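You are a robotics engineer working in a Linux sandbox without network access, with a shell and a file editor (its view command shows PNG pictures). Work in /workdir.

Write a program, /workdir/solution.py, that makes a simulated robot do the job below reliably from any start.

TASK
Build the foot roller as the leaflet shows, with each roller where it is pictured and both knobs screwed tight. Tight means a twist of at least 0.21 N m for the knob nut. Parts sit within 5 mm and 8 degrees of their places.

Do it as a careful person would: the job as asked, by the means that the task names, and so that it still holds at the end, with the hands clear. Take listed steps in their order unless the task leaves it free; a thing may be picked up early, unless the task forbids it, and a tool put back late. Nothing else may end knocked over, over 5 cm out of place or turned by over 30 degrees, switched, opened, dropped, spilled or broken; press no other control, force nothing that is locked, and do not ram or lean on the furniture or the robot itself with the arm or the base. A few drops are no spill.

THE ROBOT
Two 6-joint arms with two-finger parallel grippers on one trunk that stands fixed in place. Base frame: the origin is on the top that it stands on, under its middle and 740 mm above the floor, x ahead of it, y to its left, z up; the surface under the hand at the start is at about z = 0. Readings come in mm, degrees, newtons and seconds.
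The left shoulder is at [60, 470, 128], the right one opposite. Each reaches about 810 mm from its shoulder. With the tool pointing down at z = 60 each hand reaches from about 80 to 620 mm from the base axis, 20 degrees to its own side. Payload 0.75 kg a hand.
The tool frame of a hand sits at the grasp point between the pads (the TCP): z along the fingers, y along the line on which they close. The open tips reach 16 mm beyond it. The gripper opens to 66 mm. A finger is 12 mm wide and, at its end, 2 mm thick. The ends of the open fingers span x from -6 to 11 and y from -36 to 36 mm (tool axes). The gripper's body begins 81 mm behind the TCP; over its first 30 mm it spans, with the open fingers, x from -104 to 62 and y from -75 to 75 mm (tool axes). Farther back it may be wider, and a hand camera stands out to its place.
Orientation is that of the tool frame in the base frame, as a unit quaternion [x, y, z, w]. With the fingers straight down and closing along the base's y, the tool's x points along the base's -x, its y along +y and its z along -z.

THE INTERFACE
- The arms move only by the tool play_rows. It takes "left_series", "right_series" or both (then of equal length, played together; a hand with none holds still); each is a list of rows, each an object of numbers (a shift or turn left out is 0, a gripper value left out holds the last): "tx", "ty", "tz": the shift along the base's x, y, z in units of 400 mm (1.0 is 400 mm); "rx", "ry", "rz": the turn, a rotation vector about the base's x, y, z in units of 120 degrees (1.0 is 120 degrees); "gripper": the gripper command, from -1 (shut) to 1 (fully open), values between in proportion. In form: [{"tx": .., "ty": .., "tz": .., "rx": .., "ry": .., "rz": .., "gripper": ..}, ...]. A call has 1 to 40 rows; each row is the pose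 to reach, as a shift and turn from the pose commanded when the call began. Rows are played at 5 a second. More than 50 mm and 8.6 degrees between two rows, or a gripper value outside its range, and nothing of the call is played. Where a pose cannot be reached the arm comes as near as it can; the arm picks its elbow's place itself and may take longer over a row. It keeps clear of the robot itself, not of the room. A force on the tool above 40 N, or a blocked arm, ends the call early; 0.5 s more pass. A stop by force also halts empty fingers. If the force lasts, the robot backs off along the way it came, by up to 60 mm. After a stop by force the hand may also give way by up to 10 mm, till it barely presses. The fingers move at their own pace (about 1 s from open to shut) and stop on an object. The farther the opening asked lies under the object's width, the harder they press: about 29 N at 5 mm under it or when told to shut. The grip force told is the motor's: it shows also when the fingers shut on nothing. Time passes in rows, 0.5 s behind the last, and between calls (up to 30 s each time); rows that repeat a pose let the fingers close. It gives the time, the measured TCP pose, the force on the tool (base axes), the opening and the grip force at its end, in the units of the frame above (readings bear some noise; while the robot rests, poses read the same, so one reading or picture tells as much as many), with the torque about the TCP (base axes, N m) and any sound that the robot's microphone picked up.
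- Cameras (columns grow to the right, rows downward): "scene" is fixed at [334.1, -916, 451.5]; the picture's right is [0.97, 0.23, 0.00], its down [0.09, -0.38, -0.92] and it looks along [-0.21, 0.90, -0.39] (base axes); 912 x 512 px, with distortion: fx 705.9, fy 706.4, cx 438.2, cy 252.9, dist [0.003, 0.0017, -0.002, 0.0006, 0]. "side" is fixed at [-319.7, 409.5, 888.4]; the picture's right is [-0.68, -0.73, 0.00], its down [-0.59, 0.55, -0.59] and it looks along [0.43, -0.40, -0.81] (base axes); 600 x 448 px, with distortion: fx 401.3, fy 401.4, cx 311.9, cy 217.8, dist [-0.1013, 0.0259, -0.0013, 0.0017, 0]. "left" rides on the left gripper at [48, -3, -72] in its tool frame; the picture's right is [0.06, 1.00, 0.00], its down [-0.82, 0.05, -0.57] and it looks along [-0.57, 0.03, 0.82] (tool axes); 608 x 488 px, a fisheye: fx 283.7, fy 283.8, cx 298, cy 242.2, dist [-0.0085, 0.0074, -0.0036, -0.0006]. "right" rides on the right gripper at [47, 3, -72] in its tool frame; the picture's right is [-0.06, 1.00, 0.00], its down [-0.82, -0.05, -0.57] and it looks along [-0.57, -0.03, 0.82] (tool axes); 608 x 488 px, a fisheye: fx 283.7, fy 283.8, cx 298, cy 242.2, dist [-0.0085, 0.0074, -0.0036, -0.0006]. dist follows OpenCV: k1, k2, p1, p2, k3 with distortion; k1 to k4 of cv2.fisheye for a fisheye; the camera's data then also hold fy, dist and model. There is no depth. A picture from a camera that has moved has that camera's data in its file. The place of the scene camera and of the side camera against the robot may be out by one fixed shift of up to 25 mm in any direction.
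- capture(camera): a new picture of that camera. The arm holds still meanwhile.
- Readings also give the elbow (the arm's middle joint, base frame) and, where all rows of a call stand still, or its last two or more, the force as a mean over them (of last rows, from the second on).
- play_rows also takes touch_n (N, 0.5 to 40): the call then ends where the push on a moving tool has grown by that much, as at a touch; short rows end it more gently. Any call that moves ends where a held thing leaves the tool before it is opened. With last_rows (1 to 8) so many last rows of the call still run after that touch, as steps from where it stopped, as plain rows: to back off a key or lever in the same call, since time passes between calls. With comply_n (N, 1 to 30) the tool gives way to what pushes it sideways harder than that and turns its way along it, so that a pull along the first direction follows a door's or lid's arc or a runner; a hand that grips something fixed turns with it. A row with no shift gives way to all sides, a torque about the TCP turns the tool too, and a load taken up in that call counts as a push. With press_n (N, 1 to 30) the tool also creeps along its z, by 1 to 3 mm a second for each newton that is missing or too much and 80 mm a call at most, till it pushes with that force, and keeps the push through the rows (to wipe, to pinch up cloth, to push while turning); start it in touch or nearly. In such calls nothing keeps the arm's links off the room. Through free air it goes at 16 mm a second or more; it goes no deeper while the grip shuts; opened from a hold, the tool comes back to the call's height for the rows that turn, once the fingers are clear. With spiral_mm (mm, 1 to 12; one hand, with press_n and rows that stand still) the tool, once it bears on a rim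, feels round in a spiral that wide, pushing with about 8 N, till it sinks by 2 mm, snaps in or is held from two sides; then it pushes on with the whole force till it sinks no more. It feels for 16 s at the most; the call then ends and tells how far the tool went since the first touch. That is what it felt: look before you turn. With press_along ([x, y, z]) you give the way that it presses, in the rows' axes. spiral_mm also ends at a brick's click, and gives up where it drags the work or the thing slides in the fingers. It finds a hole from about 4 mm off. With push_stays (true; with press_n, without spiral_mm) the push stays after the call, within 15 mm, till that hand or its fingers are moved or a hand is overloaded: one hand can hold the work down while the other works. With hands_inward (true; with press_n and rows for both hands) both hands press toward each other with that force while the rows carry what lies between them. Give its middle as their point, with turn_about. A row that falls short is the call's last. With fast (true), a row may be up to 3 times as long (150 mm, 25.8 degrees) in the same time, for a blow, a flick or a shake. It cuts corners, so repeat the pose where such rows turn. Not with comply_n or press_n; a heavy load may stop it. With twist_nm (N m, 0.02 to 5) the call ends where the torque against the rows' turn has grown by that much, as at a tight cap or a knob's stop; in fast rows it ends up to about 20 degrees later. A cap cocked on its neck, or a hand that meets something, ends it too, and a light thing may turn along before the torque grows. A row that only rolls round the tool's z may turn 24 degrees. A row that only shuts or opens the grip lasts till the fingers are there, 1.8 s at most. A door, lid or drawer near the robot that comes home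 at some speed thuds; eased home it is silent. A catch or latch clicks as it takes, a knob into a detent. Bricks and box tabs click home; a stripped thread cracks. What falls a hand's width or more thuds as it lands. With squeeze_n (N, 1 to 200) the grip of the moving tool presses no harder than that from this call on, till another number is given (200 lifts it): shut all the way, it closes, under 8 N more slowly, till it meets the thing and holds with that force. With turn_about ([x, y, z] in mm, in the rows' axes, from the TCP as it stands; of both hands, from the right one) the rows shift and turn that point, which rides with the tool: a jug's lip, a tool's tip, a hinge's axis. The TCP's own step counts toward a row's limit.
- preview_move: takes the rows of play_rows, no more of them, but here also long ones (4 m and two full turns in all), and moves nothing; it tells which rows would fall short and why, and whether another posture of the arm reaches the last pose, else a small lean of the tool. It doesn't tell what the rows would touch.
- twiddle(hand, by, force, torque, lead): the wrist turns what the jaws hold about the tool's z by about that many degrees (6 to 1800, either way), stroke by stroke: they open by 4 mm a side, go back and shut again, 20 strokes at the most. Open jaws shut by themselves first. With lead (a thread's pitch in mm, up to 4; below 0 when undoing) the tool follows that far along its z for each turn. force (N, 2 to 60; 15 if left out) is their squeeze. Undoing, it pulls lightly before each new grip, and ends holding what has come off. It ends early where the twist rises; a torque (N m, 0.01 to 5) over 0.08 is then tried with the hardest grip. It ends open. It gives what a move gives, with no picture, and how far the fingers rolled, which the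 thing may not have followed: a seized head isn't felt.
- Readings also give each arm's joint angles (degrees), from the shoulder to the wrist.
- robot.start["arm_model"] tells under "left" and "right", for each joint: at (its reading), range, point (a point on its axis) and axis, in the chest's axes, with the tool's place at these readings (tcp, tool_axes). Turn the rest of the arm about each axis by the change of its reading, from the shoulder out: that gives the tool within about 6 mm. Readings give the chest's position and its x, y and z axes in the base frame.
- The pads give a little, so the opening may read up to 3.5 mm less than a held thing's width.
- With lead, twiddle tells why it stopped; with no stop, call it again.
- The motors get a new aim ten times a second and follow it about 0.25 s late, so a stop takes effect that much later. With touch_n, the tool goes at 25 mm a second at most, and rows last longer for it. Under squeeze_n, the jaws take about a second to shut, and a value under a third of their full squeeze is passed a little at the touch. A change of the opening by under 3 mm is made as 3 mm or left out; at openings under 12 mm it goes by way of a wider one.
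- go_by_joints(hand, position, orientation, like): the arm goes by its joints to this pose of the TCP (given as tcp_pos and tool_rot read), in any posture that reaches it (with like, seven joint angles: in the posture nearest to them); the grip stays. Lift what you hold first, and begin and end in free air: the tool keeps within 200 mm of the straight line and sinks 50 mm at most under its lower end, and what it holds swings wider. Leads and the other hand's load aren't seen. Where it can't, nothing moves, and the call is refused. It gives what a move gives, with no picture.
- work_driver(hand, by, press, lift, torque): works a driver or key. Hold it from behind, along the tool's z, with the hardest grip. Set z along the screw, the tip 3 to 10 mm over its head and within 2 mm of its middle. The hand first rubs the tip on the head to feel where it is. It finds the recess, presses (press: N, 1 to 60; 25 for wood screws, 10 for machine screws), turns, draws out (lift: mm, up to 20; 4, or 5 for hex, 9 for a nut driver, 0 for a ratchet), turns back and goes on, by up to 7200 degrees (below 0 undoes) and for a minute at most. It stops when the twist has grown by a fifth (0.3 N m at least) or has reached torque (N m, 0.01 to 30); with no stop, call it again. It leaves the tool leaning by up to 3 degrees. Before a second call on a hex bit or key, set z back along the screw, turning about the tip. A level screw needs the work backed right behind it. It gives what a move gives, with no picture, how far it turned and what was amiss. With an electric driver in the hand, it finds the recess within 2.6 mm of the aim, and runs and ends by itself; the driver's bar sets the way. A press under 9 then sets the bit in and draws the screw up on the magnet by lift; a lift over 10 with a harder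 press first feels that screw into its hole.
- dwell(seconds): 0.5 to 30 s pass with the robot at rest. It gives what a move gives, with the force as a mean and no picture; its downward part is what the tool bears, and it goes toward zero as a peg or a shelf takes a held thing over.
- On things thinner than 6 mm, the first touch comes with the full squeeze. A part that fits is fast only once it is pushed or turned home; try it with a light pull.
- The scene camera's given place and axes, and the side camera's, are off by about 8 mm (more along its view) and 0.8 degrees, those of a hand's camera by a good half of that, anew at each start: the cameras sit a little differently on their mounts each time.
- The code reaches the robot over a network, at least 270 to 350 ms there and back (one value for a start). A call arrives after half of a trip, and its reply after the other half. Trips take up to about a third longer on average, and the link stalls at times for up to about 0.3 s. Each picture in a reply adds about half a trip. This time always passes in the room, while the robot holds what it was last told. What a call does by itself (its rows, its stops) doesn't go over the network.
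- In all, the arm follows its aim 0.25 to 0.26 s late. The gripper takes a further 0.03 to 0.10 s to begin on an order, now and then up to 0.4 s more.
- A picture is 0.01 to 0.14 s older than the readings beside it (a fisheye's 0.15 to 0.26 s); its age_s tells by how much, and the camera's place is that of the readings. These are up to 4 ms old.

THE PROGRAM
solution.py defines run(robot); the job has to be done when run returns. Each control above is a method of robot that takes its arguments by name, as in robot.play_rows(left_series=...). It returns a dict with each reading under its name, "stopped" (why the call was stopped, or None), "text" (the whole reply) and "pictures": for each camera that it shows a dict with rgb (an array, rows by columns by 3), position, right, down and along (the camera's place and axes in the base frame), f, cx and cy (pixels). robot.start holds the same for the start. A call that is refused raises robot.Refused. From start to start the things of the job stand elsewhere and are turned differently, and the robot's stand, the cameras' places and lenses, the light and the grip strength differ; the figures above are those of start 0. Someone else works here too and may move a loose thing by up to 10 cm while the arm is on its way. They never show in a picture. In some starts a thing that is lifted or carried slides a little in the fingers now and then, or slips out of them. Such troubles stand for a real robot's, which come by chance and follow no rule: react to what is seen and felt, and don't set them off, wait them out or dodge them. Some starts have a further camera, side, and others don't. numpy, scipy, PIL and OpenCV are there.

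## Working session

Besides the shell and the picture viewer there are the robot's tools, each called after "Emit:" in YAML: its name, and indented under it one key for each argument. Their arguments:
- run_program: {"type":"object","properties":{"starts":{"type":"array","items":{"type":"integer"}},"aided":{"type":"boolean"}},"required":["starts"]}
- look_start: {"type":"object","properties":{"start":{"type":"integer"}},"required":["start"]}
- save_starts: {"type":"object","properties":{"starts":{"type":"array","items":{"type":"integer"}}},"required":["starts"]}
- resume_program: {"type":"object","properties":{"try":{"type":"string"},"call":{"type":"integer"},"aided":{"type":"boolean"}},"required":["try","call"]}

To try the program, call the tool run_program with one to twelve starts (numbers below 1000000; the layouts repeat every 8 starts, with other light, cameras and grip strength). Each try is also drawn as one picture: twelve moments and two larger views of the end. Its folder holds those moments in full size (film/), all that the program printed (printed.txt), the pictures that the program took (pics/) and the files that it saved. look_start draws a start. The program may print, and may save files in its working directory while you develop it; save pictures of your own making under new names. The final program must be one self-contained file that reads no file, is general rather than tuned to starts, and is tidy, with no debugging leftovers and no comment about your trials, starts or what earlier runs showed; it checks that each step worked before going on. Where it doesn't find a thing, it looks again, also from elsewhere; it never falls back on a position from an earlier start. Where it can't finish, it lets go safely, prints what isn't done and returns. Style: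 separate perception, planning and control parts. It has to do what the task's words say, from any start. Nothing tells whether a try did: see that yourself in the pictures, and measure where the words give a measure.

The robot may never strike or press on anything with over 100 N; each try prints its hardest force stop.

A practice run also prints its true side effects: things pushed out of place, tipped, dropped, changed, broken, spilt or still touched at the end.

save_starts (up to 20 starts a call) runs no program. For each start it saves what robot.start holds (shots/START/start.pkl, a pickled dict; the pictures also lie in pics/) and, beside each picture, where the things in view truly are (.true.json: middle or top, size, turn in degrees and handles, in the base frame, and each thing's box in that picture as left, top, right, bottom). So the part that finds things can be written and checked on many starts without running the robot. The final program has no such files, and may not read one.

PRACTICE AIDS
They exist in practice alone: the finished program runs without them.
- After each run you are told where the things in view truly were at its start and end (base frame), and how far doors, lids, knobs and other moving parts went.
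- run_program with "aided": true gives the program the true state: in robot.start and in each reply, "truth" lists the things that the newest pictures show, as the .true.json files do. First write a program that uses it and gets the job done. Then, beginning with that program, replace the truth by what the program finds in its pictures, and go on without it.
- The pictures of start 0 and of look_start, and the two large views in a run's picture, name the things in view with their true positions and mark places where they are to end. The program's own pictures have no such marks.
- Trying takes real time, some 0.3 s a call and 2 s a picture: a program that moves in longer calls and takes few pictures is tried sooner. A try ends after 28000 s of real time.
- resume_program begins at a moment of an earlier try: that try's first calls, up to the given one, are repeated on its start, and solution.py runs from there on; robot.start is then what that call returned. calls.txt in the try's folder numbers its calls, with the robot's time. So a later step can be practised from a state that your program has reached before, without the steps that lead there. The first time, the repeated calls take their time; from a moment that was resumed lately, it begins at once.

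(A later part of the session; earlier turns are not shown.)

```bash
cd /workdir; cat src/g_scene.py src/h_plan.py
```

```text
# ======================================================================================
# Perception: keeping track of the things
# ======================================================================================


class Scene:
    """What is known of the things on the table, on the frame and in the hand."""

    def __init__(self):
        self.things = []
        self.laid_out = []  # where the kit stood at first: there is table between these spots
        self.mishaps = []   # tool poses at which a step has failed

    def all_of(self, kind):
        return [thing for thing in self.things if thing.kind is kind]

    def beside(self, thing):
        return [other for other in self.things if other is not thing]

    def unused(self, kind):
        return [thing for thing in self.all_of(kind) if thing.carrier is not self.frame]

    def crowding(self, parts):
        """The small loose things that stand close to any of these parts."""
        return [thing for thing in self.things if thing.kind in (*ROLLERS, NUT) and not thing.carrier
                and thing not in parts and any(norm(thing.middle - part.middle) < 100 for part in parts)]

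    @property
    def frame(self):
        return self.all_of(FRAME)[0]

    @property
    def missing(self):
        return Counter(KIT) - Counter(thing.kind for thing in self.things)

    def move(self, thing, pose):
        change = pose @ inv(thing.pose)
        for other in self.things:
            if thing in (other, other.carrier):
                other.pose = change @ other.pose

    def take_stock(self, views):
        """Find what is missing; after the first time, also what has fallen over."""
        overhead, first = Overhead(views), not self.things
        if first:
            self.things += overhead.find({LEAFLET: 1}, self.things)
        self.things += overhead.find(self.missing & Counter([FRAME]), self.things)
        self.things += overhead.find(self.missing - Counter({FRAME: 1, AXLE: 3}), self.things, not first)
        for rack, at in itertools.product(self.all_of(RACK), RACK_SOCKETS):
            if self.missing[AXLE]:
                self.find_on(rack, AXLE, (*at, SOCKET_FLOOR), views)
        self.things += overhead.find(self.missing & Counter({AXLE: 3}), self.things, not first)
        if first:
            self.laid_out = [thing.foot[:2] for thing in self.things if thing.kind in KIT]

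    def find_on(self, stand, kind, foot, views):
        """Take note of a part at this place on the frame or the rack, if a new one is seen there."""
        thing = Thing(kind, stand.pose @ shift(*foot), stand)
        if any(norm(other.foot - thing.foot) < 15 for other in self.all_of(kind)):
            return None
        if not self.track_seated(thing, best_views(views, thing.top, 5), 0.44 if kind is AXLE else 0.34):
            return None
        self.things.append(thing)
        return thing

    def review(self, views):
        """Strike off the loose things whose places are seen to be empty, and find what is missing."""
        for thing in list(self.things):
            near = [v for v in best_views(views, thing.middle, 5) if norm(v.eye - thing.foot) < 1.6 * v.eye[2]]
            if thing.carrier or thing.kind not in KIT or not near:
                continue
            if thing.kind in STANDS:
                result = self.fit_whole(thing, near, (2, 2, 0.5, 0, 0, 1))
                if result.count > 80 and result.support < WELL_SEEN - 0.04:
                    self.relocate(thing, views)
            elif colour_share(thing, near, self.things) < 0.45 and not self.track(thing, near):
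                self.things.remove(thing)
        if self.missing:
            self.take_stock(views)

    def fit_whole(self, stand, views, spread, start=None):
        """Fit a stand together with what it carries, beginning at its known pose or at another."""
        pieces, others = list(stand.kind.pieces), []
        for thing in self.beside(stand):
            if thing.carrier is stand and thing.kind is not NUT:
                x, y, z = apply(inv(stand.pose), thing.top) - (0, 0, thing.kind.height)
                pieces += [replace(piece, centre=(x, y), low=piece.low + z, high=piece.high + z,
                                   rough=piece.rough + 0.4) for piece in thing.kind.pieces]
            else:
                others.append(thing)
        whole = Thing(replace(stand.kind, pieces=tuple(pieces)), stand.pose if start is None else start)
        return fit(whole, views, spread, others)

    def fit_stand(self, stand, views):
        """Fit the frame or the rack.  Long edges and evenly spaced holes also fit a lengthwise shift."""
        covered = any(other.carrier is stand and other.kind in ROLLERS for other in self.things)
        spread = (2.5, 2.5, 0.0 if covered else 0.5, 0, 0, 1.5)
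        near = self.fit_whole(stand, views, spread)
        rivals = [self.fit_whole(stand, views, spread, near.pose @ shift(way, 0, 0))
                  for way in np.arange(-52, 53, 13)]
        rival = max(rivals, key=lambda result: result.evidence)
        if rival.evidence > near.evidence + 5 and rival.support > near.support + 0.03:
            return self.fit_whole(stand, views, spread, rival.pose)
        return near

    def track(self, thing, views):
        """Measure a thing on the table anew, near its known place; False if it is not seen there."""
        if thing.kind in STANDS:
            result = self.fit_stand(thing, views)
            seen = result.count >= 20 and result.support > WELL_SEEN - 0.04 * (result.count > 150)
        else:
            size = norm(thing.kind.pieces[0].points, axis=1).max()
            spin = 0.0 if thing.kind in ROUND and thing.upright else np.degrees(2.5 / size)
            result = fit(thing, views, (2.5, 2.5, 0.5, 0, 0, spin), self.things)
            seen = self._borne_out(thing, result, views, WELL_SEEN)
        if seen:
            self.move(thing, result.pose)
        return seen

    def _borne_out(self, thing, result, views, support):
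        share = colour_share(replace(thing, pose=result.pose), views, self.beside(thing))
        return result.count >= 15 and result.support > support and not share < 0.2

    def relocate(self, stand, views):
        """Find the frame or the rack again after it was moved, with all that it carries."""
        known = [thing for thing in self.things if stand not in (thing, thing.carrier)]
        start, best = stand.pose, Fit(stand.pose, WELL_SEEN)
        guesses = Overhead(views).guesses(stand.kind, resting(stand.kind), 6, known, (stand.foot, 160))
        for pose in [start] + [raised(guess, start[2, 3]) for guess in guesses]:
            self.move(stand, pose if pose[:3, 0] @ start[:3, 0] > 0 else pose @ turn(2, 180))
            near = best_views(views, stand.foot, 6) or views
            for play in (8, 4):
                self.move(stand, self.fit_whole(stand, near, (play, play, 0, 0, 0, play / 2)).pose)
            result = self.fit_stand(stand, near)
            if result.count > 80 and result.support > best.support:
                best = result
        self.move(stand, best.pose)
        return best.count > 0

    def track_seated(self, thing, views, support=0.34):
        """See whether a part sits on its stand; measure how an axle leans and how a nut stands."""
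        others = self.beside(thing)
        if thing.kind is AXLE:
            pivot = thing.foot + thing.axis * 8
            upright = standing(*pivot[:2], heading(thing.pose[:3, 0]), pivot[2] - 8)
            result = fit(replace(thing, pose=upright), views, (0.2, 0.2, 0.2, 1.2, 1.2, 0), others, shift(*pivot))
        elif thing.kind is NUT:
            result = max((fit(replace(thing, pose=raised(thing.pose, -drop) @ turn(2, spin)), views,
                              (2, 2, 2, 0, 0, 8), others) for spin in (0, 20, -20) for drop in (0, 5)),
                         key=lambda rival: rival.evidence)
        else:
            play = 2.0 if thing.kind is CHEEK else 0.8
            result = fit(thing, views, (play, play, 0.8, 0, 0, play / 2), others)
        seen = self._borne_out(thing, result, views, support)
        if seen and thing.kind in (AXLE, NUT):
            thing.pose = result.pose
        return seen

    def track_held(self, thing, view):
        """Measure how a thing sits in the fingers; it may have slid down or swung between them."""
        pivot = standing(*view.tool[:2, 3], heading(view.tool[:3, 1]) - 90, view.tool[2, 3])
        others = self.beside(thing)

        def attempt(pose):
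            return fit(replace(thing, pose=pose), [view], (1.2, 0.7, 2.5, 0.7, 1.5, 0.7), others, pivot)

        best = attempt(thing.pose)
        slides = min(thing.crown - pivot[2, 3], 25) + np.arange(-min(thing.kind.height, 35), 15, 7)
        for swings in ((0,), (-10, 10), (-20, 20, -35, 35)):
            tries = [attempt(pivot @ turn(1, angle) @ shift(0, 0, -slide) @ inv(pivot) @ thing.pose)
                     for slide in slides for angle in swings]
            rival = attempt(max(tries + [best], key=lambda result: result.evidence).pose)
            if rival.evidence > best.evidence + 2:
                best = rival
            if best.support > 0.55:
                break
        if best.support > 0.42:
            thing.pose = best.pose
        return best.support > 0.42


# ======================================================================================
# Planning: clearance and routes
# ======================================================================================

FULL_OPENING = 66.0
LONGEST_SPAN = 594.0
ABOVE_ALL = STUD_TOP + 22

POLE_FOOT = Kind("pole", (Piece(54, 0, 48), Piece(40, 48, 105)))
POLE_TUBE = Kind("pole", (Piece(27, 0, 700),))
ARM_BASE = Kind("base", (Piece(105, -30, 6), Piece(68, 0, 86), Piece(10, 0, 68, (-130, 0), (55, 42))))
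KEEP_OUT = Solids([Thing(Kind("zone", (Piece(119, -200, -42),)), np.eye(4))])  # the arm's own guard
GRIPPER = Kind("gripper", (Piece(4, -45, 16, core=(12, 34)), Piece(11, -102, -45, core=(15, 65)),
                           Piece(14, -137, -95, (-65, 0), (27, 10)), Piece(16, -98, -66, (51, 0)),
                           Piece(40, -250, -102)))
TURRET = Solids([Thing(Kind("turret", (Piece(20, -45, 24, core=(2, 34)),)), np.eye(4))])
UPPER_LINK = Solids([Thing(Kind("link", (Piece(20, 0, 70, core=(0, 34)), Piece(18, 70, 300, core=(0, 6)))),
                           np.eye(4))])


class Trouble(Exception):
    """A step did not work as planned."""


def gripper_balls(opening):
    """Balls (x, y, z, radius) that fill the gripper, in tool axes."""
    rail = itertools.product((-15, 0, 15), np.linspace(-65, 65, 11), [-91], [11])
    bracket = itertools.product((-92, -74, -56, -38), (-10, 10), (-109, -123), [14])
    balls = [*rail, *bracket, (51, 0, -82, 16), *((0, 0, z, 40) for z in (-135, -165, -195, -215))]
    for z in (14.5, 10, 4, -3, -11, -20, -29, -38, -50, -62, -74):
        half, thick = (np.interp(-z, (-16, 40, 50), sizes) for sizes in ((6, 21, 24), (2, 19, 44)))
        radius = min(thick / 2, 10)
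        for x in np.linspace(radius - half, half - radius, 3):
            for y in np.linspace(radius, thick - radius, 3 if thick > 20 else 1):
                balls += [(x, side * (opening / 2 + y), z, radius) for side in (-1, 1)]
    return np.array(balls, float)


def skin_balls(kind):
    """Small balls over the surface of a thing, in its own axes."""
    balls = []
    for piece in kind.pieces:
        ring = piece.points[piece.corners:2 * piece.corners, :2]
        ring = np.r_[ring, ring[:1]]
        run = np.r_[0, np.cumsum(norm(np.diff(ring, axis=0), axis=1))]
        for stop in np.arange(0, run[-1], 9):
            for z in np.linspace(piece.low, piece.high, int((piece.high - piece.low) / 14) + 2):
                balls.append([*(np.interp(stop, run, c) for c in ring.T), z, 0.5])
    return np.array(balls)


class Room:
    """The room that one hand has among the things, with what it holds."""

    def __init__(self, kinematics, things, opening, load=None, grip=None):
        self.kinematics = kinematics
        self.balls = gripper_balls(opening)
        self.own = len(self.balls)
        if load is not None:
            skin = skin_balls(load)
            self.balls = np.r_[self.balls, np.c_[apply(grip, skin[:, :3]), skin[:, 3]]]
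        x, y, _ = kinematics.shoulder
        self.solids = Solids([*things, Thing(ARM_BASE, shift(x, y, 0)), Thing(ARM_BASE, shift(x, -y, 0)),
                              Thing(POLE_FOOT, np.eye(4)), Thing(POLE_TUBE, shift(0, 0, 90) @ turn(1, -20))])

    def span(self, q):
        return norm(self.kinematics.frames(q)[4][:3, 3] - self.kinematics.shoulder)

    def joints(self, pose):
        """Joint angles for a pose that is well within reach, else None."""
        q = self.kinematics.joints(pose, 2)
        if q is None or q[4] < 14 or np.any((q < JOINT_LOW + 3) | (q > JOINT_HIGH - 3)):
            return None
        return q if self.span(q) < LONGEST_SPAN else None

    def gap(self, q):
        """The least distance between the hand and anything else."""
        if q is None:
            return -np.inf
        frames = self.kinematics.frames(q)
        points = apply(frames[6] @ inv(self.kinematics.true_mount), self.balls[:, :3])
        as_read = apply(self.kinematics.read_tool(q), self.balls[:self.own, :3]) - self.kinematics.shoulder
        distance = np.min([self.solids.distance(points), 3 * points[:, 2] - 2 * self.balls[:, 3],
                           TURRET.distance(apply(inv(frames[1]), points)),
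                           UPPER_LINK.distance(apply(inv(frames[1] @ turn(1, q[1])), points))], axis=0)
        distance[:self.own] = np.minimum(distance[:self.own], KEEP_OUT.distance(as_read))
        return (distance - self.balls[:, 3]).min()

    def gap_at(self, pose):
        return self.gap(self.joints(pose))

    def highest(self, pose, rise):
        """The pose raised by so much, or by as much of it as the arm's reach and room allow."""
        least = min(self.gap_at(pose), 3.0)
        for height in np.r_[np.arange(10, rise, 10), rise]:
            if self.joints(raised(pose, height)) is None or self.gap_at(raised(pose, height)) < least - 1:
                return raised(pose, max(height - 10, 0))
        return raised(pose, rise)

    def lifted(self, q, rise):
        """A posture that much higher, with the fingers leaning outward as far as reach demands."""
        pose = raised(self.kinematics.tool(q), rise)
        for lean in (0, 12, 24, 36):
            high = self.joints(moved(pose, np.r_[0, 0, 0, -lean * turn(2, q[0])[:3, 1]]))
            if high is not None:
                return high
        return None

    def route(self, start, goal, margin=16.0):
        """Postures from start to goal, with room all along the straight ways between them."""
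        weights = np.array([7.0, 7.0, 6.0, 3.5, 3.5, 1.5])
        ends = [(q, min(self.gap(q), margin) - 1.5) for q in (start, goal)]

        def roomy(q):
            return self.gap(q) > min(margin, *(gap + 0.15 * norm((q - end) * weights) for end, gap in ends))

        def passable(a, b):
            return all(roomy(q) for q in np.linspace(a, b, int(norm((a - b) * weights) / 14) + 2))

        if passable(start, goal):
            return [start, goal]
        chance = np.random.default_rng(0)
        nodes = [self.lifted(q, rise) for q in np.linspace(start, goal, 4) for rise in (25, 60, 110, 170)]
        nodes += [self.lifted(q + chance.normal(size=6) * 70 / weights, chance.uniform(0, 150))
                  for q in np.linspace(start, goal, 40)]
        nodes = np.array([start, goal] + [q for q in nodes if q is not None and roomy(q)])
        costs = norm((nodes[:, None] - nodes) * weights, axis=2) + 40
        costs[0, 1] = np.inf
        for _ in range(150):
            before = dijkstra(costs, indices=0, return_predecessors=True)[1]
            if before[1] < 0:
                break
            way = [1]
            while way[0]:
                way.insert(0, before[way[0]])
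            barred = next(((a, b) for a, b in zip(way, way[1:]) if not passable(nodes[a], nodes[b])), None)
            if barred is None:
                return list(nodes[way])
            costs[barred] = np.inf
        raise Trouble("there is no free way for the hand")
```

```bash
cd /workdir; cat src/i_choose.py src/m_arm.py
```

```text
# ======================================================================================
# Planning: how to take a part and how to bring it to its place
# ======================================================================================


@dataclass(frozen=True)
class Handling:
    """How a kind of part is held and brought in.  Heights are those of its foot over the frame's."""

    hold: float      # height of the TCP over the part's foot
    leans: tuple     # how far the fingers may lean against the part's axis, the best first
    opening: float
    mouth: float     # height at which the part meets what it goes into or onto
    hover: tuple     # where the camera sees past it: ahead, aside and above the mouth


ROLLER_LEANS = (12, 0, 22, 32, -15)
HANDLING = {AXLE: Handling(112, (15, 5, 25, 35, -8), 34, BOARD_TOP, (0, 0, 45)),
            RIBBED: Handling(21, ROLLER_LEANS, 54, SOCKET_FLOOR + AXLE.height, (26, 0, 42)),
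            KNOBBED: Handling(21, ROLLER_LEANS, 54, SOCKET_FLOOR + AXLE.height, (26, 0, 42)),
            LONG: Handling(44, ROLLER_LEANS, 54, SOCKET_FLOOR + AXLE.height, (26, 0, 42)),
            CHEEK: Handling(20, (0, 10, 20, 30), FULL_OPENING, STUD_TOP, (30, 85, 35)),
            NUT: Handling(21, (8, 0, 16, 24, -10, 33, -22), 46, STUD_TOP, (22, 0, 18))}
YAWS = np.arange(0.0, 360.0, 15.0)
GRIP_SPINS = {CHEEK: (0.0,), NUT: np.arange(0.0, 360.0, 60.0)}
STROKE = 120.0


@dataclass
class Place:
    """Where a part is to be set, in the frame's axes, and the part once it has been seen there."""

    name: str
    kind: Kind
    foot: tuple
    part: Thing = None
    done: bool = False

    def pose(self, frame, height, spin=0.0):
        return frame.pose @ standing(*self.foot[:2], spin, height)


def leaflet_places():
    """All places, in the leaflet's order."""
    sides = ("left", "middle", "right")
    places = [Place(f"{side} axle", AXLE, (*at, SOCKET_FLOOR)) for side, at in zip(sides, SOCKETS)][::-1]
    heights = [BOARD_TOP] * 3
    for number, step in enumerate(ROLLER_STEPS, 3):
        for axle, kind in step:
            places.append(Place(f"{kind.name} of step {number}", kind, (*SOCKETS[axle], heights[axle])))
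            heights[axle] += kind.height
    places.append(Place(CHEEK.name, CHEEK, (0, 0, SHOULDER)))
    return places + [Place(f"{side} knob nut", NUT, (*at, THREAD_START)) for side, at in zip(sides[::2], STUDS)]


@dataclass
class Choice:
    """A pose of the tool for doing something, and how awkward it is."""

    cost: float = np.inf
    pose: np.ndarray = None


@dataclass
class Grasp(Choice):
    hand: str = None
    thing: Thing = None
    grip: np.ndarray = None   # the thing's pose in the tool's axes
    opening: float = 0.0
    entry: np.ndarray = None  # shift with which the hand comes down and goes up


@dataclass
class Delivery(Choice):
    spin: float = 0.0
    height: float = 0.0       # at which the part is let go


def cheapest(choices):
    return min(choices, key=lambda choice: choice.cost, default=Choice())


def strain(room, poses):
    """How awkward these tool poses are; infinite if one is out of reach or lacks room."""
    postures = [room.joints(pose) for pose in poses]
    if any(q is None for q in postures) or np.abs(np.diff(postures, axis=0)).max(initial=0) > 90:
        return np.inf
    gap, span = min(room.gap(q) for q in postures), max(room.span(q) for q in postures)
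    if gap < 1.5:
        return np.inf
    return (max(11 - gap, 0) / 3) ** 2 + (max(span - 530, 0) / 35) ** 2 + (np.mean(postures, 0)[5] / 110) ** 2


def distrust(scene, pose):
    """The added cost of a tool pose like one that has failed before."""
    return 5.0 * sum(norm(difference(pose, mishap)) < 28 for mishap in scene.mishaps)


def upright_grips(kind):
    """Ways to hold an upright part: the cost, and its pose in the tool's axes."""
    handling = HANDLING[kind]
    sides = {CHEEK: ((0, 0), (0, 180)), NUT: ((0, 30), (1, 15), (1, 45), (2.5, 0))}.get(kind, ((0, 0),))
    for (cost, spin), lean in itertools.product(sides, handling.leans):
        yield cost + ((lean - handling.leans[0]) / 12) ** 2, inv(pointing_down((0, 0, handling.hold), spin, lean))


def choose_grasp(kinematics, scene, thing, grip, pose=None):
    """The best way to come by this grip: at the given pose, else from any side of an upright thing."""
    poses = [thing.pose @ turn(2, spin) @ inv(grip) for spin in GRIP_SPINS.get(thing.kind, YAWS)]
    wide, outward = HANDLING[thing.kind].opening, (thing.middle - kinematics.shoulder) * (1, 1, 0)
    choices = []
    for opening, setback in itertools.product((wide, wide - 7), (0, 10, 20) if norm(outward) < 160 else (0,)):
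        room, entry = Room(kinematics, scene.beside(thing), opening), shift(*setback * unit(outward))
        for tool in poses if pose is None else [pose]:
            lift = np.clip(225 - tool[2, 3], 40, 90)
            cost = strain(room, [entry @ raised(tool, lift * share) for share in (0, 0.22, 0.55, 1)])
            cost += (wide - opening) / 4 + (setback / 6) ** 2 + distrust(scene, tool)
            choices.append(Grasp(cost, tool, kinematics.hand, thing, grip, opening, entry))
        if cheapest(choices).cost < 2:
            break
    return cheapest(choices)


def hover_pose(room, tool, kind):
    """From the tool's pose at the mouth, the pose from which the camera sees the place."""
    ahead, aside, above = HANDLING[kind].hover
    across = unit(tool[:3, 1] * (1, 1, 0))
    poses = [shift(*(ahead * np.cross(across, UP) + side * aside * across + above * UP)) @ tool
             for side in ((-1, 1) if aside else (0,))]
    return min(poses, key=lambda pose: strain(room, [pose])) if aside else poses[0]


def choose_delivery(kinematics, scene, place, grip, load=None):
    """The best turn of a held part about its place's axis, and how far down the hand can take it."""
    room = Room(kinematics, scene.beside(load), place.kind.width + 9)
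    mouth, seat = HANDLING[place.kind].mouth, place.foot[2]
    entrance = place.pose(scene.frame, mouth + 8)[None, :3, 3]
    choices = []
    for spin in (0.0,) if place.kind is CHEEK else YAWS:
        tool = place.pose(scene.frame, mouth, spin) @ inv(grip)
        lowest = mouth - 24 if place.kind in ROLLERS else seat
        hover = hover_pose(room, tool, place.kind)
        cost = strain(room, [raised(tool, lowest - mouth), tool, hover]) + distrust(scene, tool)
        cost += sum(2 * room.solids.hide(entrance, (pose @ kinematics.true_mount)[:3, 3], 6).any()
                    for pose in (tool, hover))
        while cost < np.inf and lowest > seat + 2 and room.gap_at(raised(tool, lowest - 8 - mouth)) > 8:
            lowest = max(lowest - 8, seat + 2)
        choices.append(Delivery(cost + (lowest - seat) / 25, tool, spin, lowest))
    return cheapest(choices)


def choose_fetch(arms, scene, place):
    """The best hand, part and grasp for filling a place."""
    best = Choice()
    for (cost, grip), kinematics in itertools.product(upright_grips(place.kind), arms):
        parts = [thing for thing in scene.unused(place.kind)
                 if thing.upright and norm(thing.foot - kinematics.shoulder) < 720]
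        if cost > best.cost or not parts:
            continue
        cost += choose_delivery(kinematics, scene, place, grip).cost
        for thing in parts:
            if cost < best.cost - 0.2:
                grasp = choose_grasp(kinematics, scene, thing, grip)
                best = cheapest([best, replace(grasp, cost=cost + grasp.cost)])
    return best


def choose_tightening(arms, scene, place):
    """A grasp on the cheek's far end, and one for the other hand from which it can turn the nut."""
    cheek, nut, end = scene.all_of(CHEEK)[0], place.part, -np.sign(place.foot[0])
    nut_grip = inv(pointing_down((0, 0, HANDLING[NUT].hold), 30))
    pairs = []
    for helper, worker in itertools.permutations(arms):
        for along, lean in itertools.product((80, 95), (35, 45, 25)):
            steady = choose_grasp(helper, scene, cheek, inv(pointing_down((end * along, 0, 16), 90 + 90 * end, lean)))
            room = Room(worker, [*scene.beside(nut), Thing(GRIPPER, steady.pose)], HANDLING[NUT].opening)
            for spin in GRIP_SPINS[NUT] if steady.cost < np.inf else ():
                tool = nut.pose @ turn(2, spin) @ inv(nut_grip)
                sweep = [raised(tool, 5) @ turn(2, angle) for angle in np.linspace(0, STROKE + 10, 6)]
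                cost = strain(room, [raised(tool, 36)] + sweep) + distrust(scene, tool)
                cost += steady.cost + ((lean - 38) / 10) ** 2 + (along - 80) / 15
                pairs.append((steady, Grasp(cost, tool, worker.hand, nut, nut_grip, HANDLING[NUT].opening, np.eye(4))))
    return min(pairs, key=lambda pair: pair[1].cost, default=(Choice(), Choice()))


# ======================================================================================
# Planning: standing a fallen part up, or passing one on by way of the table
# ======================================================================================


def set_down_pose(kind, grip):
    """The tool's pose that has a held part on the table: upright if the grip allows, else on its side."""
    lean = heading(-grip[(2, 0), 2])
    tool = pointing_down((0, 0, 0), 0, lean if abs(lean) < 58 else lean - 90 * np.sign(lean))
    if abs(lean) < 58:
        tool = moved(tool, np.r_[0, 0, 0, swing((tool @ grip)[:3, 2], UP)])
    part = Thing(kind, tool @ grip)
    return shift(*-part.core[:2], -part.heights.min()) @ tool


def tip_excess(tool):
    """How far the tool has to go back along its z for the fingertips to clear the table."""
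    return (2.5 - apply(tool, [(-6, 0, 16), (6, 0, 16)])[:, 2].min()) / -tool[2, 2]


def righting_grasps(thing):
    """Ways to take a fallen part: the cost, the tool's pose and the grip.  Leaning fingers can tip it up."""
    if thing.kind is CHEEK:
        return
    stances = [thing.pose]
    if thing.kind in ROUND:
        stances.append(thing.pose @ shift(0, 0, thing.kind.height) @ turn(0, 180))
    for stance in stances:
        tilt = angle_between(stance[:3, 2], UP)
        yaws = [heading(stance[:3, 2])] if tilt < 160 else heading(stance[:3, 1]) + GRIP_SPINS[NUT]
        half, level = min(tilt, 90) / 2, max(90 - tilt, 0)
        ways = [(0, 0, -half), (1, 0, 7 - half)] + [(25, 0, level), (25, 180, -level)] * bool(tilt < 160)
        offsets = (0, 22, -22) if thing.kind is AXLE else (0,)
        for yaw, (cost, about, lean), offset in itertools.product(yaws, ways, offsets):
            tool = pointing_down(thing.core + offset * stance[:3, 2], yaw + about, lean)
            back = max(tip_excess(tool), tip_excess(set_down_pose(thing.kind, inv(tool) @ stance)) + 1, 4)
            tool = tool @ shift(0, 0, -back)
            yield cost + abs(offset) / 5, tool, inv(tool) @ stance


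def free_spots(kinematics, scene, load, goal):
    """Spots on the table within reach, with their costs: the best have room and are near the goal."""
    x, y, _ = kinematics.shoulder
    table = cv2.convexHull(np.float32([*scene.laid_out, (x, y), (x, -y), (0, 0)]))
    spots = np.array([(*spot, 10) for spot in itertools.product(range(-200, 500, 25), range(-475, 500, 25))
                      if cv2.pointPolygonTest(table, spot, True) > 10 and 180 < norm(np.subtract(spot, (x, y))) < 620])
    tall = Room(kinematics, [thing for thing in scene.things if thing.kind in (*STANDS, LEAFLET)], 0).solids
    costs = (norm(spots[:, :2] - goal[:2], axis=1) / 60 + (np.maximum(115 - tall.distance(spots), 0) / 16) ** 2
             + (np.maximum(65 - Solids(scene.beside(load)).distance(spots), 0) / 12) ** 2)
    return [(costs[k], spots[k, :2]) for k in np.argsort(costs)[:16]]


def choose_put_down(kinematics, scene, load, grip, goal):
    """Where and how turned to set a held part on the table, so that it can be taken again."""
    others, pose = scene.beside(load), set_down_pose(load.kind, grip)
    room = Room(kinematics, others, HANDLING[load.kind].opening, load.kind, grip)
    empty = Room(kinematics, others, HANDLING[load.kind].opening)
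    choices = []
    for (cost, spot), yaw in itertools.product(free_spots(kinematics, scene, load, goal), YAWS[::2]):
        tool = standing(*spot, yaw) @ pose
        cost += strain(room, [raised(tool, 5), raised(tool, 50)]) + distrust(scene, tool)
        part = Thing(load.kind, tool @ grip)
        if cost < np.inf and not part.upright:
            cost += min((extra + strain(empty, [raised(again, 5), raised(again, 90)])
                         for extra, again, _ in righting_grasps(part)), default=0)
        choices.append(Choice(cost, tool))
    return cheapest(choices)


def hemmed_in(arms, scene, places):
    """The nuts that stand too near the frame to be taken once it is built up."""
    later = Scene()
    later.things = [thing for thing in scene.things if thing.kind in (*STANDS, LEAFLET, NUT)]
    later.things += [Thing(p.kind, p.pose(scene.frame, p.foot[2])) for p in places if p.kind is not NUT]
    return [nut for nut in scene.unused(NUT) if nut.upright and not any(
        cost < 4.5 and cost + choose_grasp(kinematics, later, nut, grip).cost < 4.5
        for (cost, grip), kinematics in itertools.product(upright_grips(NUT), arms))]


def choose_relay(arms, scene, parts, goal):
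    """The best grasp on one of these parts for setting it down anew, handier for its goal."""
    choices = []
    for thing, kinematics in itertools.product(parts, arms):
        ways = [(cost, None, grip) for cost, grip in upright_grips(thing.kind)]
        for cost, tool, grip in ways if thing.upright else righting_grasps(thing):
            grasp = choose_grasp(kinematics, scene, thing, grip, tool)
            if grasp.cost < np.inf:
                choices.append((replace(grasp, cost=cost + grasp.cost), kinematics))
    return next((grasp for grasp, kinematics in sorted(choices, key=lambda pair: pair[0].cost)[:8]
                 if choose_put_down(kinematics, scene, grasp.thing, grasp.grip, goal).cost < np.inf), Choice())


# ======================================================================================
# Planning: where to look from
# ======================================================================================

# Views of the table: distance and bearing from the shoulder, height, and the tool's yaw, lean and roll.
SURVEY = ((260, 10, 270, 40, -5, 0), (320, 35, 255, -50, 0, 10), (330, 55, 255, 100, 0, 0),
          (420, 58, 260, 60, 10, 0), (480, 72, 255, 10, 25, 0), (400, 80, 255, -50, 0, -5),
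          (380, 66, 260, -110, 0, 0), (300, 92, 270, -45, 5, -10), (190, 100, 255, 30, -5, 10),
          (200, 62, 280, 0, -15, -8), (260, 70, 255, 0, 30, 0), (330, 62, 320, 0, 10, 0))
AT_REST = (260, 10, 275, 0, 0, 0)


def survey_pose(kinematics, distance, bearing, z, yaw, lean, roll):
    inward = -np.sign(kinematics.shoulder[1])
    spot = kinematics.shoulder[:2] + distance * turn(2, inward * bearing)[:2, 0]
    return pointing_down((*spot, z), inward * (bearing + yaw), lean, inward * roll)


def side_views(room, frame, place):
    """Tool poses from which the camera sees a place from either side of the frame."""
    for side in (90, -90):
        poses = [(place.pose(frame, 230, side + aside) @ pointing_down((-110, 0, 0), 0), aside)
                 for aside in range(-60, 61, 20)]
        best = cheapest(Choice(strain(room, [pose]) + (aside / 40) ** 2, pose) for pose, aside in poses)
        if best.cost < np.inf:
            yield best.pose


# ======================================================================================
# Control: one arm
# ======================================================================================


class Arm:
    """Moves a hand to true poses, allowing for the joints' sag and friction."""

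    def __init__(self, robot, kinematics):
        self.robot, self.hand, self.kinematics = robot, kinematics.hand, kinematics
        self.body = Thing(GRIPPER, np.eye(4))
        self.load = self.grip = None
        self.squeezing = self.steadying = False
        self.take_readings(robot.start)
        self.forget_aim()

    def take_readings(self, reply):
        self.reply = reply
        self.q = self.kinematics.read_joints(stated_tool(reply, self.hand))
        self.opening = reply[self.hand + "_opening"]
        self.force = np.array(reply.get(self.hand + "_mean force", reply[self.hand + "_force"]))
        self.twist = -self.pose[:3, 2] @ reply[self.hand + "_torque"]
        self._carry()

    def _carry(self):
        self.body.pose = self.pose
        if self.load is not None:
            self.load.pose = self.pose @ self.grip

    def forget_aim(self):
        self.aim = self.q - self._sag_and_friction(self.q)[0]

    @property
    def pose(self):
        return self.kinematics.tool(self.q)

    @property
    def pushing(self):
        return norm(self.force) > 11

    @staticmethod
    def _sag_and_friction(q):
        """How far each joint hangs from its aim, and how far friction lets it trail either way."""
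        slope = np.radians(q[1] + q[2] - 90)
        load = (0.64 * np.sin(np.radians(q[1] + 11.3)) + 0.39 * np.cos(slope)
                + 0.07 * np.cos(slope + np.radians(q[4])))
        return (np.array([0, 0.17 + 1.77 * load, 0.27, 0, 0.08, 0]),
                np.array([0.17, 0.54 + 0.8 * abs(load), 0.36, 0.15, 0.2, 0.18]))

    def play(self, aims, opening=None, **options):
        start = self.kinematics.read_tool(self.aim)
        rows = []
        for aim in aims:
            step = difference(start, self.kinematics.read_tool(aim)) / np.repeat([400, 120], 3)
            rows.append(dict(zip(("tx", "ty", "tz", "rx", "ry", "rz"), map(float, step))))
            if opening is not None:
                rows[-1]["gripper"] = float(np.clip(2 * opening / FULL_OPENING - 1, -1, 1))
        try:
            self.take_readings(self.robot.play_rows(**{self.hand + "_series": rows}, **options))
        except self.robot.Refused as refusal:
            raise Trouble(f"a move was refused: {refusal}") from refusal
        self.aim = np.array(aims[-1])
        if self.reply["stopped"]:
            self.forget_aim()
        if self.load is not None and self.opening < self.load.kind.width - 7:
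            name, self.load = self.load.kind.name, None
            raise Trouble(f"the {name} slipped out of the fingers")

    def follow(self, path, lead=0, rest=1, touching=False):
        """Play joint angles, one set a row.  In free air, learn from where the joints come to rest."""
        sag, friction = self._sag_and_friction(self.q)
        before = last = self.q
        slack = (self.aim - self.q + sag) / friction
        aims = []
        for q in path:
            slack = np.clip(slack + (q - last) / 0.03, -1, 1)
            if not aims:
                aims += [last - sag + friction * slack * 0.9] * lead
            sag, friction = self._sag_and_friction(q)
            aims.append(q - sag + friction * slack)
            last = q
        aims = self._within_row_limits(aims + aims[-1:] * rest)
        for k in range(0, len(aims), 40):
            self.play(aims[k:k + 40])
            if self.reply["stopped"]:
                reason = self.reply["stopped"]
                self.play([self.aim] * 3)
                raise Trouble(f"the {self.hand} arm was stopped: {reason}")
        if not touching and not self.pushing:
            sag, friction = self._sag_and_friction(self.q)
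            slid = (np.abs(self.q - before) > 0.12) & (np.abs(slack) == 1)
            self.aim += 0.7 * slid * (self.q - last)
            self.aim = np.clip(self.aim, self.q - sag - friction - 0.2, self.q - sag + friction + 0.2)

    def _within_row_limits(self, aims):
        rows = []
        for a, b in zip([self.aim] + aims, aims):
            way = difference(self.kinematics.read_tool(a), self.kinematics.read_tool(b))
            rows += list(np.linspace(a, b, int(max(norm(way[:3]) / 46, norm(way[3:]) / 8)) + 2)[1:])
        return rows

    @staticmethod
    def _eased(length):
        """Shares of a way that is so many full steps long, easing in and out."""
        count = int(np.ceil(1.4 * max(length, 1)))
        shares = np.arange(1, count + 1) / count
        return shares - 0.4 * np.sin(2 * np.pi * shares) / (2 * np.pi)

    def move(self, goal, step=25.0, **options):
        """Go along a straight line, by at most one step a row."""
        start = self.pose
        way = difference(start, goal)
        shares = self._eased(max(norm(way[:3]) / step, norm(way[3:]) / 5.0))
        path = [self.kinematics.joints(moved(start, way * share)) for share in shares]
        if any(q is None for q in path):
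            raise Trouble("the way is out of reach")
        self.follow(path, **options)

    def travel(self, route):
        """Go through these postures, joint by joint in proportion."""
        fine = np.concatenate([np.linspace(a, b, 25) for a, b in zip(route, route[1:])])
        poses = [self.kinematics.read_tool(q) for q in fine]
        ways = np.array([difference(a, b) for a, b in zip(poses, poses[1:])])
        run = np.r_[0, np.cumsum(np.maximum(norm(ways[:, :3], axis=1) / 32, norm(ways[:, 3:], axis=1) / 6))]
        stops = self._eased(run[-1]) * run[-1]
        self.follow(np.array([np.interp(stops, run, joint) for joint in fine.T]).T, rest=2)

    def settle(self, goal, point=(0, 0, 0), across=0.7, height=1.5, tilt=0.9, spin=3.0, tries=6):
        """Bring a point of the tool to where the goal pose has it, moving as few joints as will do."""
        limits = np.array([across, across, height, tilt, tilt, spin])
        for attempt in range(tries + 1):
            spot = apply(self.pose, point)
            miss = np.r_[apply(goal, point) - spot, difference(self.pose, goal)[3:]] / limits
            if max(norm(miss[:2]), abs(miss[2]), norm(miss[3:5]), abs(miss[5])) < 1:
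                return True
            if attempt == tries or self.pushing or (attempt and "out of reach" in self.reply["text"]):
                return False
            self.follow([self.q + self._best_step(self.kinematics.jacobian(self.q, spot) / limits[:, None], miss)])

    @staticmethod
    def _best_step(slopes, miss):
        """Joints stick and slip, so each either stays or makes a step that is worth its scatter."""
        best, best_cost = np.zeros(6), np.inf
        for chosen in itertools.product((False, True), repeat=6):
            if any(chosen):
                part = slopes[:, chosen]
                step = np.linalg.lstsq(part, miss, rcond=None)[0]
                step = np.sign(step) * np.clip(np.abs(step), 0.2, 3.0)
                cost = np.sum((part @ step - miss) ** 2) + np.sum((0.1 * part) ** 2)
                if cost < best_cost:
                    best, best_cost = np.zeros(6), cost
                    best[list(chosen)] = step
        return best

    def relax(self):
        """Stop pressing on what the hand touches."""
        self.follow([self.q], touching=True)

    def roll(self, angle, step, **options):
        """Turn the last joint alone to this angle."""
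        count = int(abs(angle - self.aim[5]) / step) + 1
        self.play(np.linspace(self.aim, np.r_[self.aim[:5], angle], count + 1)[1:], **options)
        if self.reply["stopped"] and not options:
            raise Trouble(f"the {self.hand} wrist was stopped: {self.reply['stopped']}")

    def set_opening(self, opening):
        self.squeezing = opening == 0
        self.play([self.aim] * 2, opening)

    def picture(self):
        return self.robot.capture(camera=self.hand)["pictures"][self.hand]

    def look(self):
        view = View(self.picture(), self.kinematics, self.opening)
        self.q = view.q
        self._carry()
        return view
```

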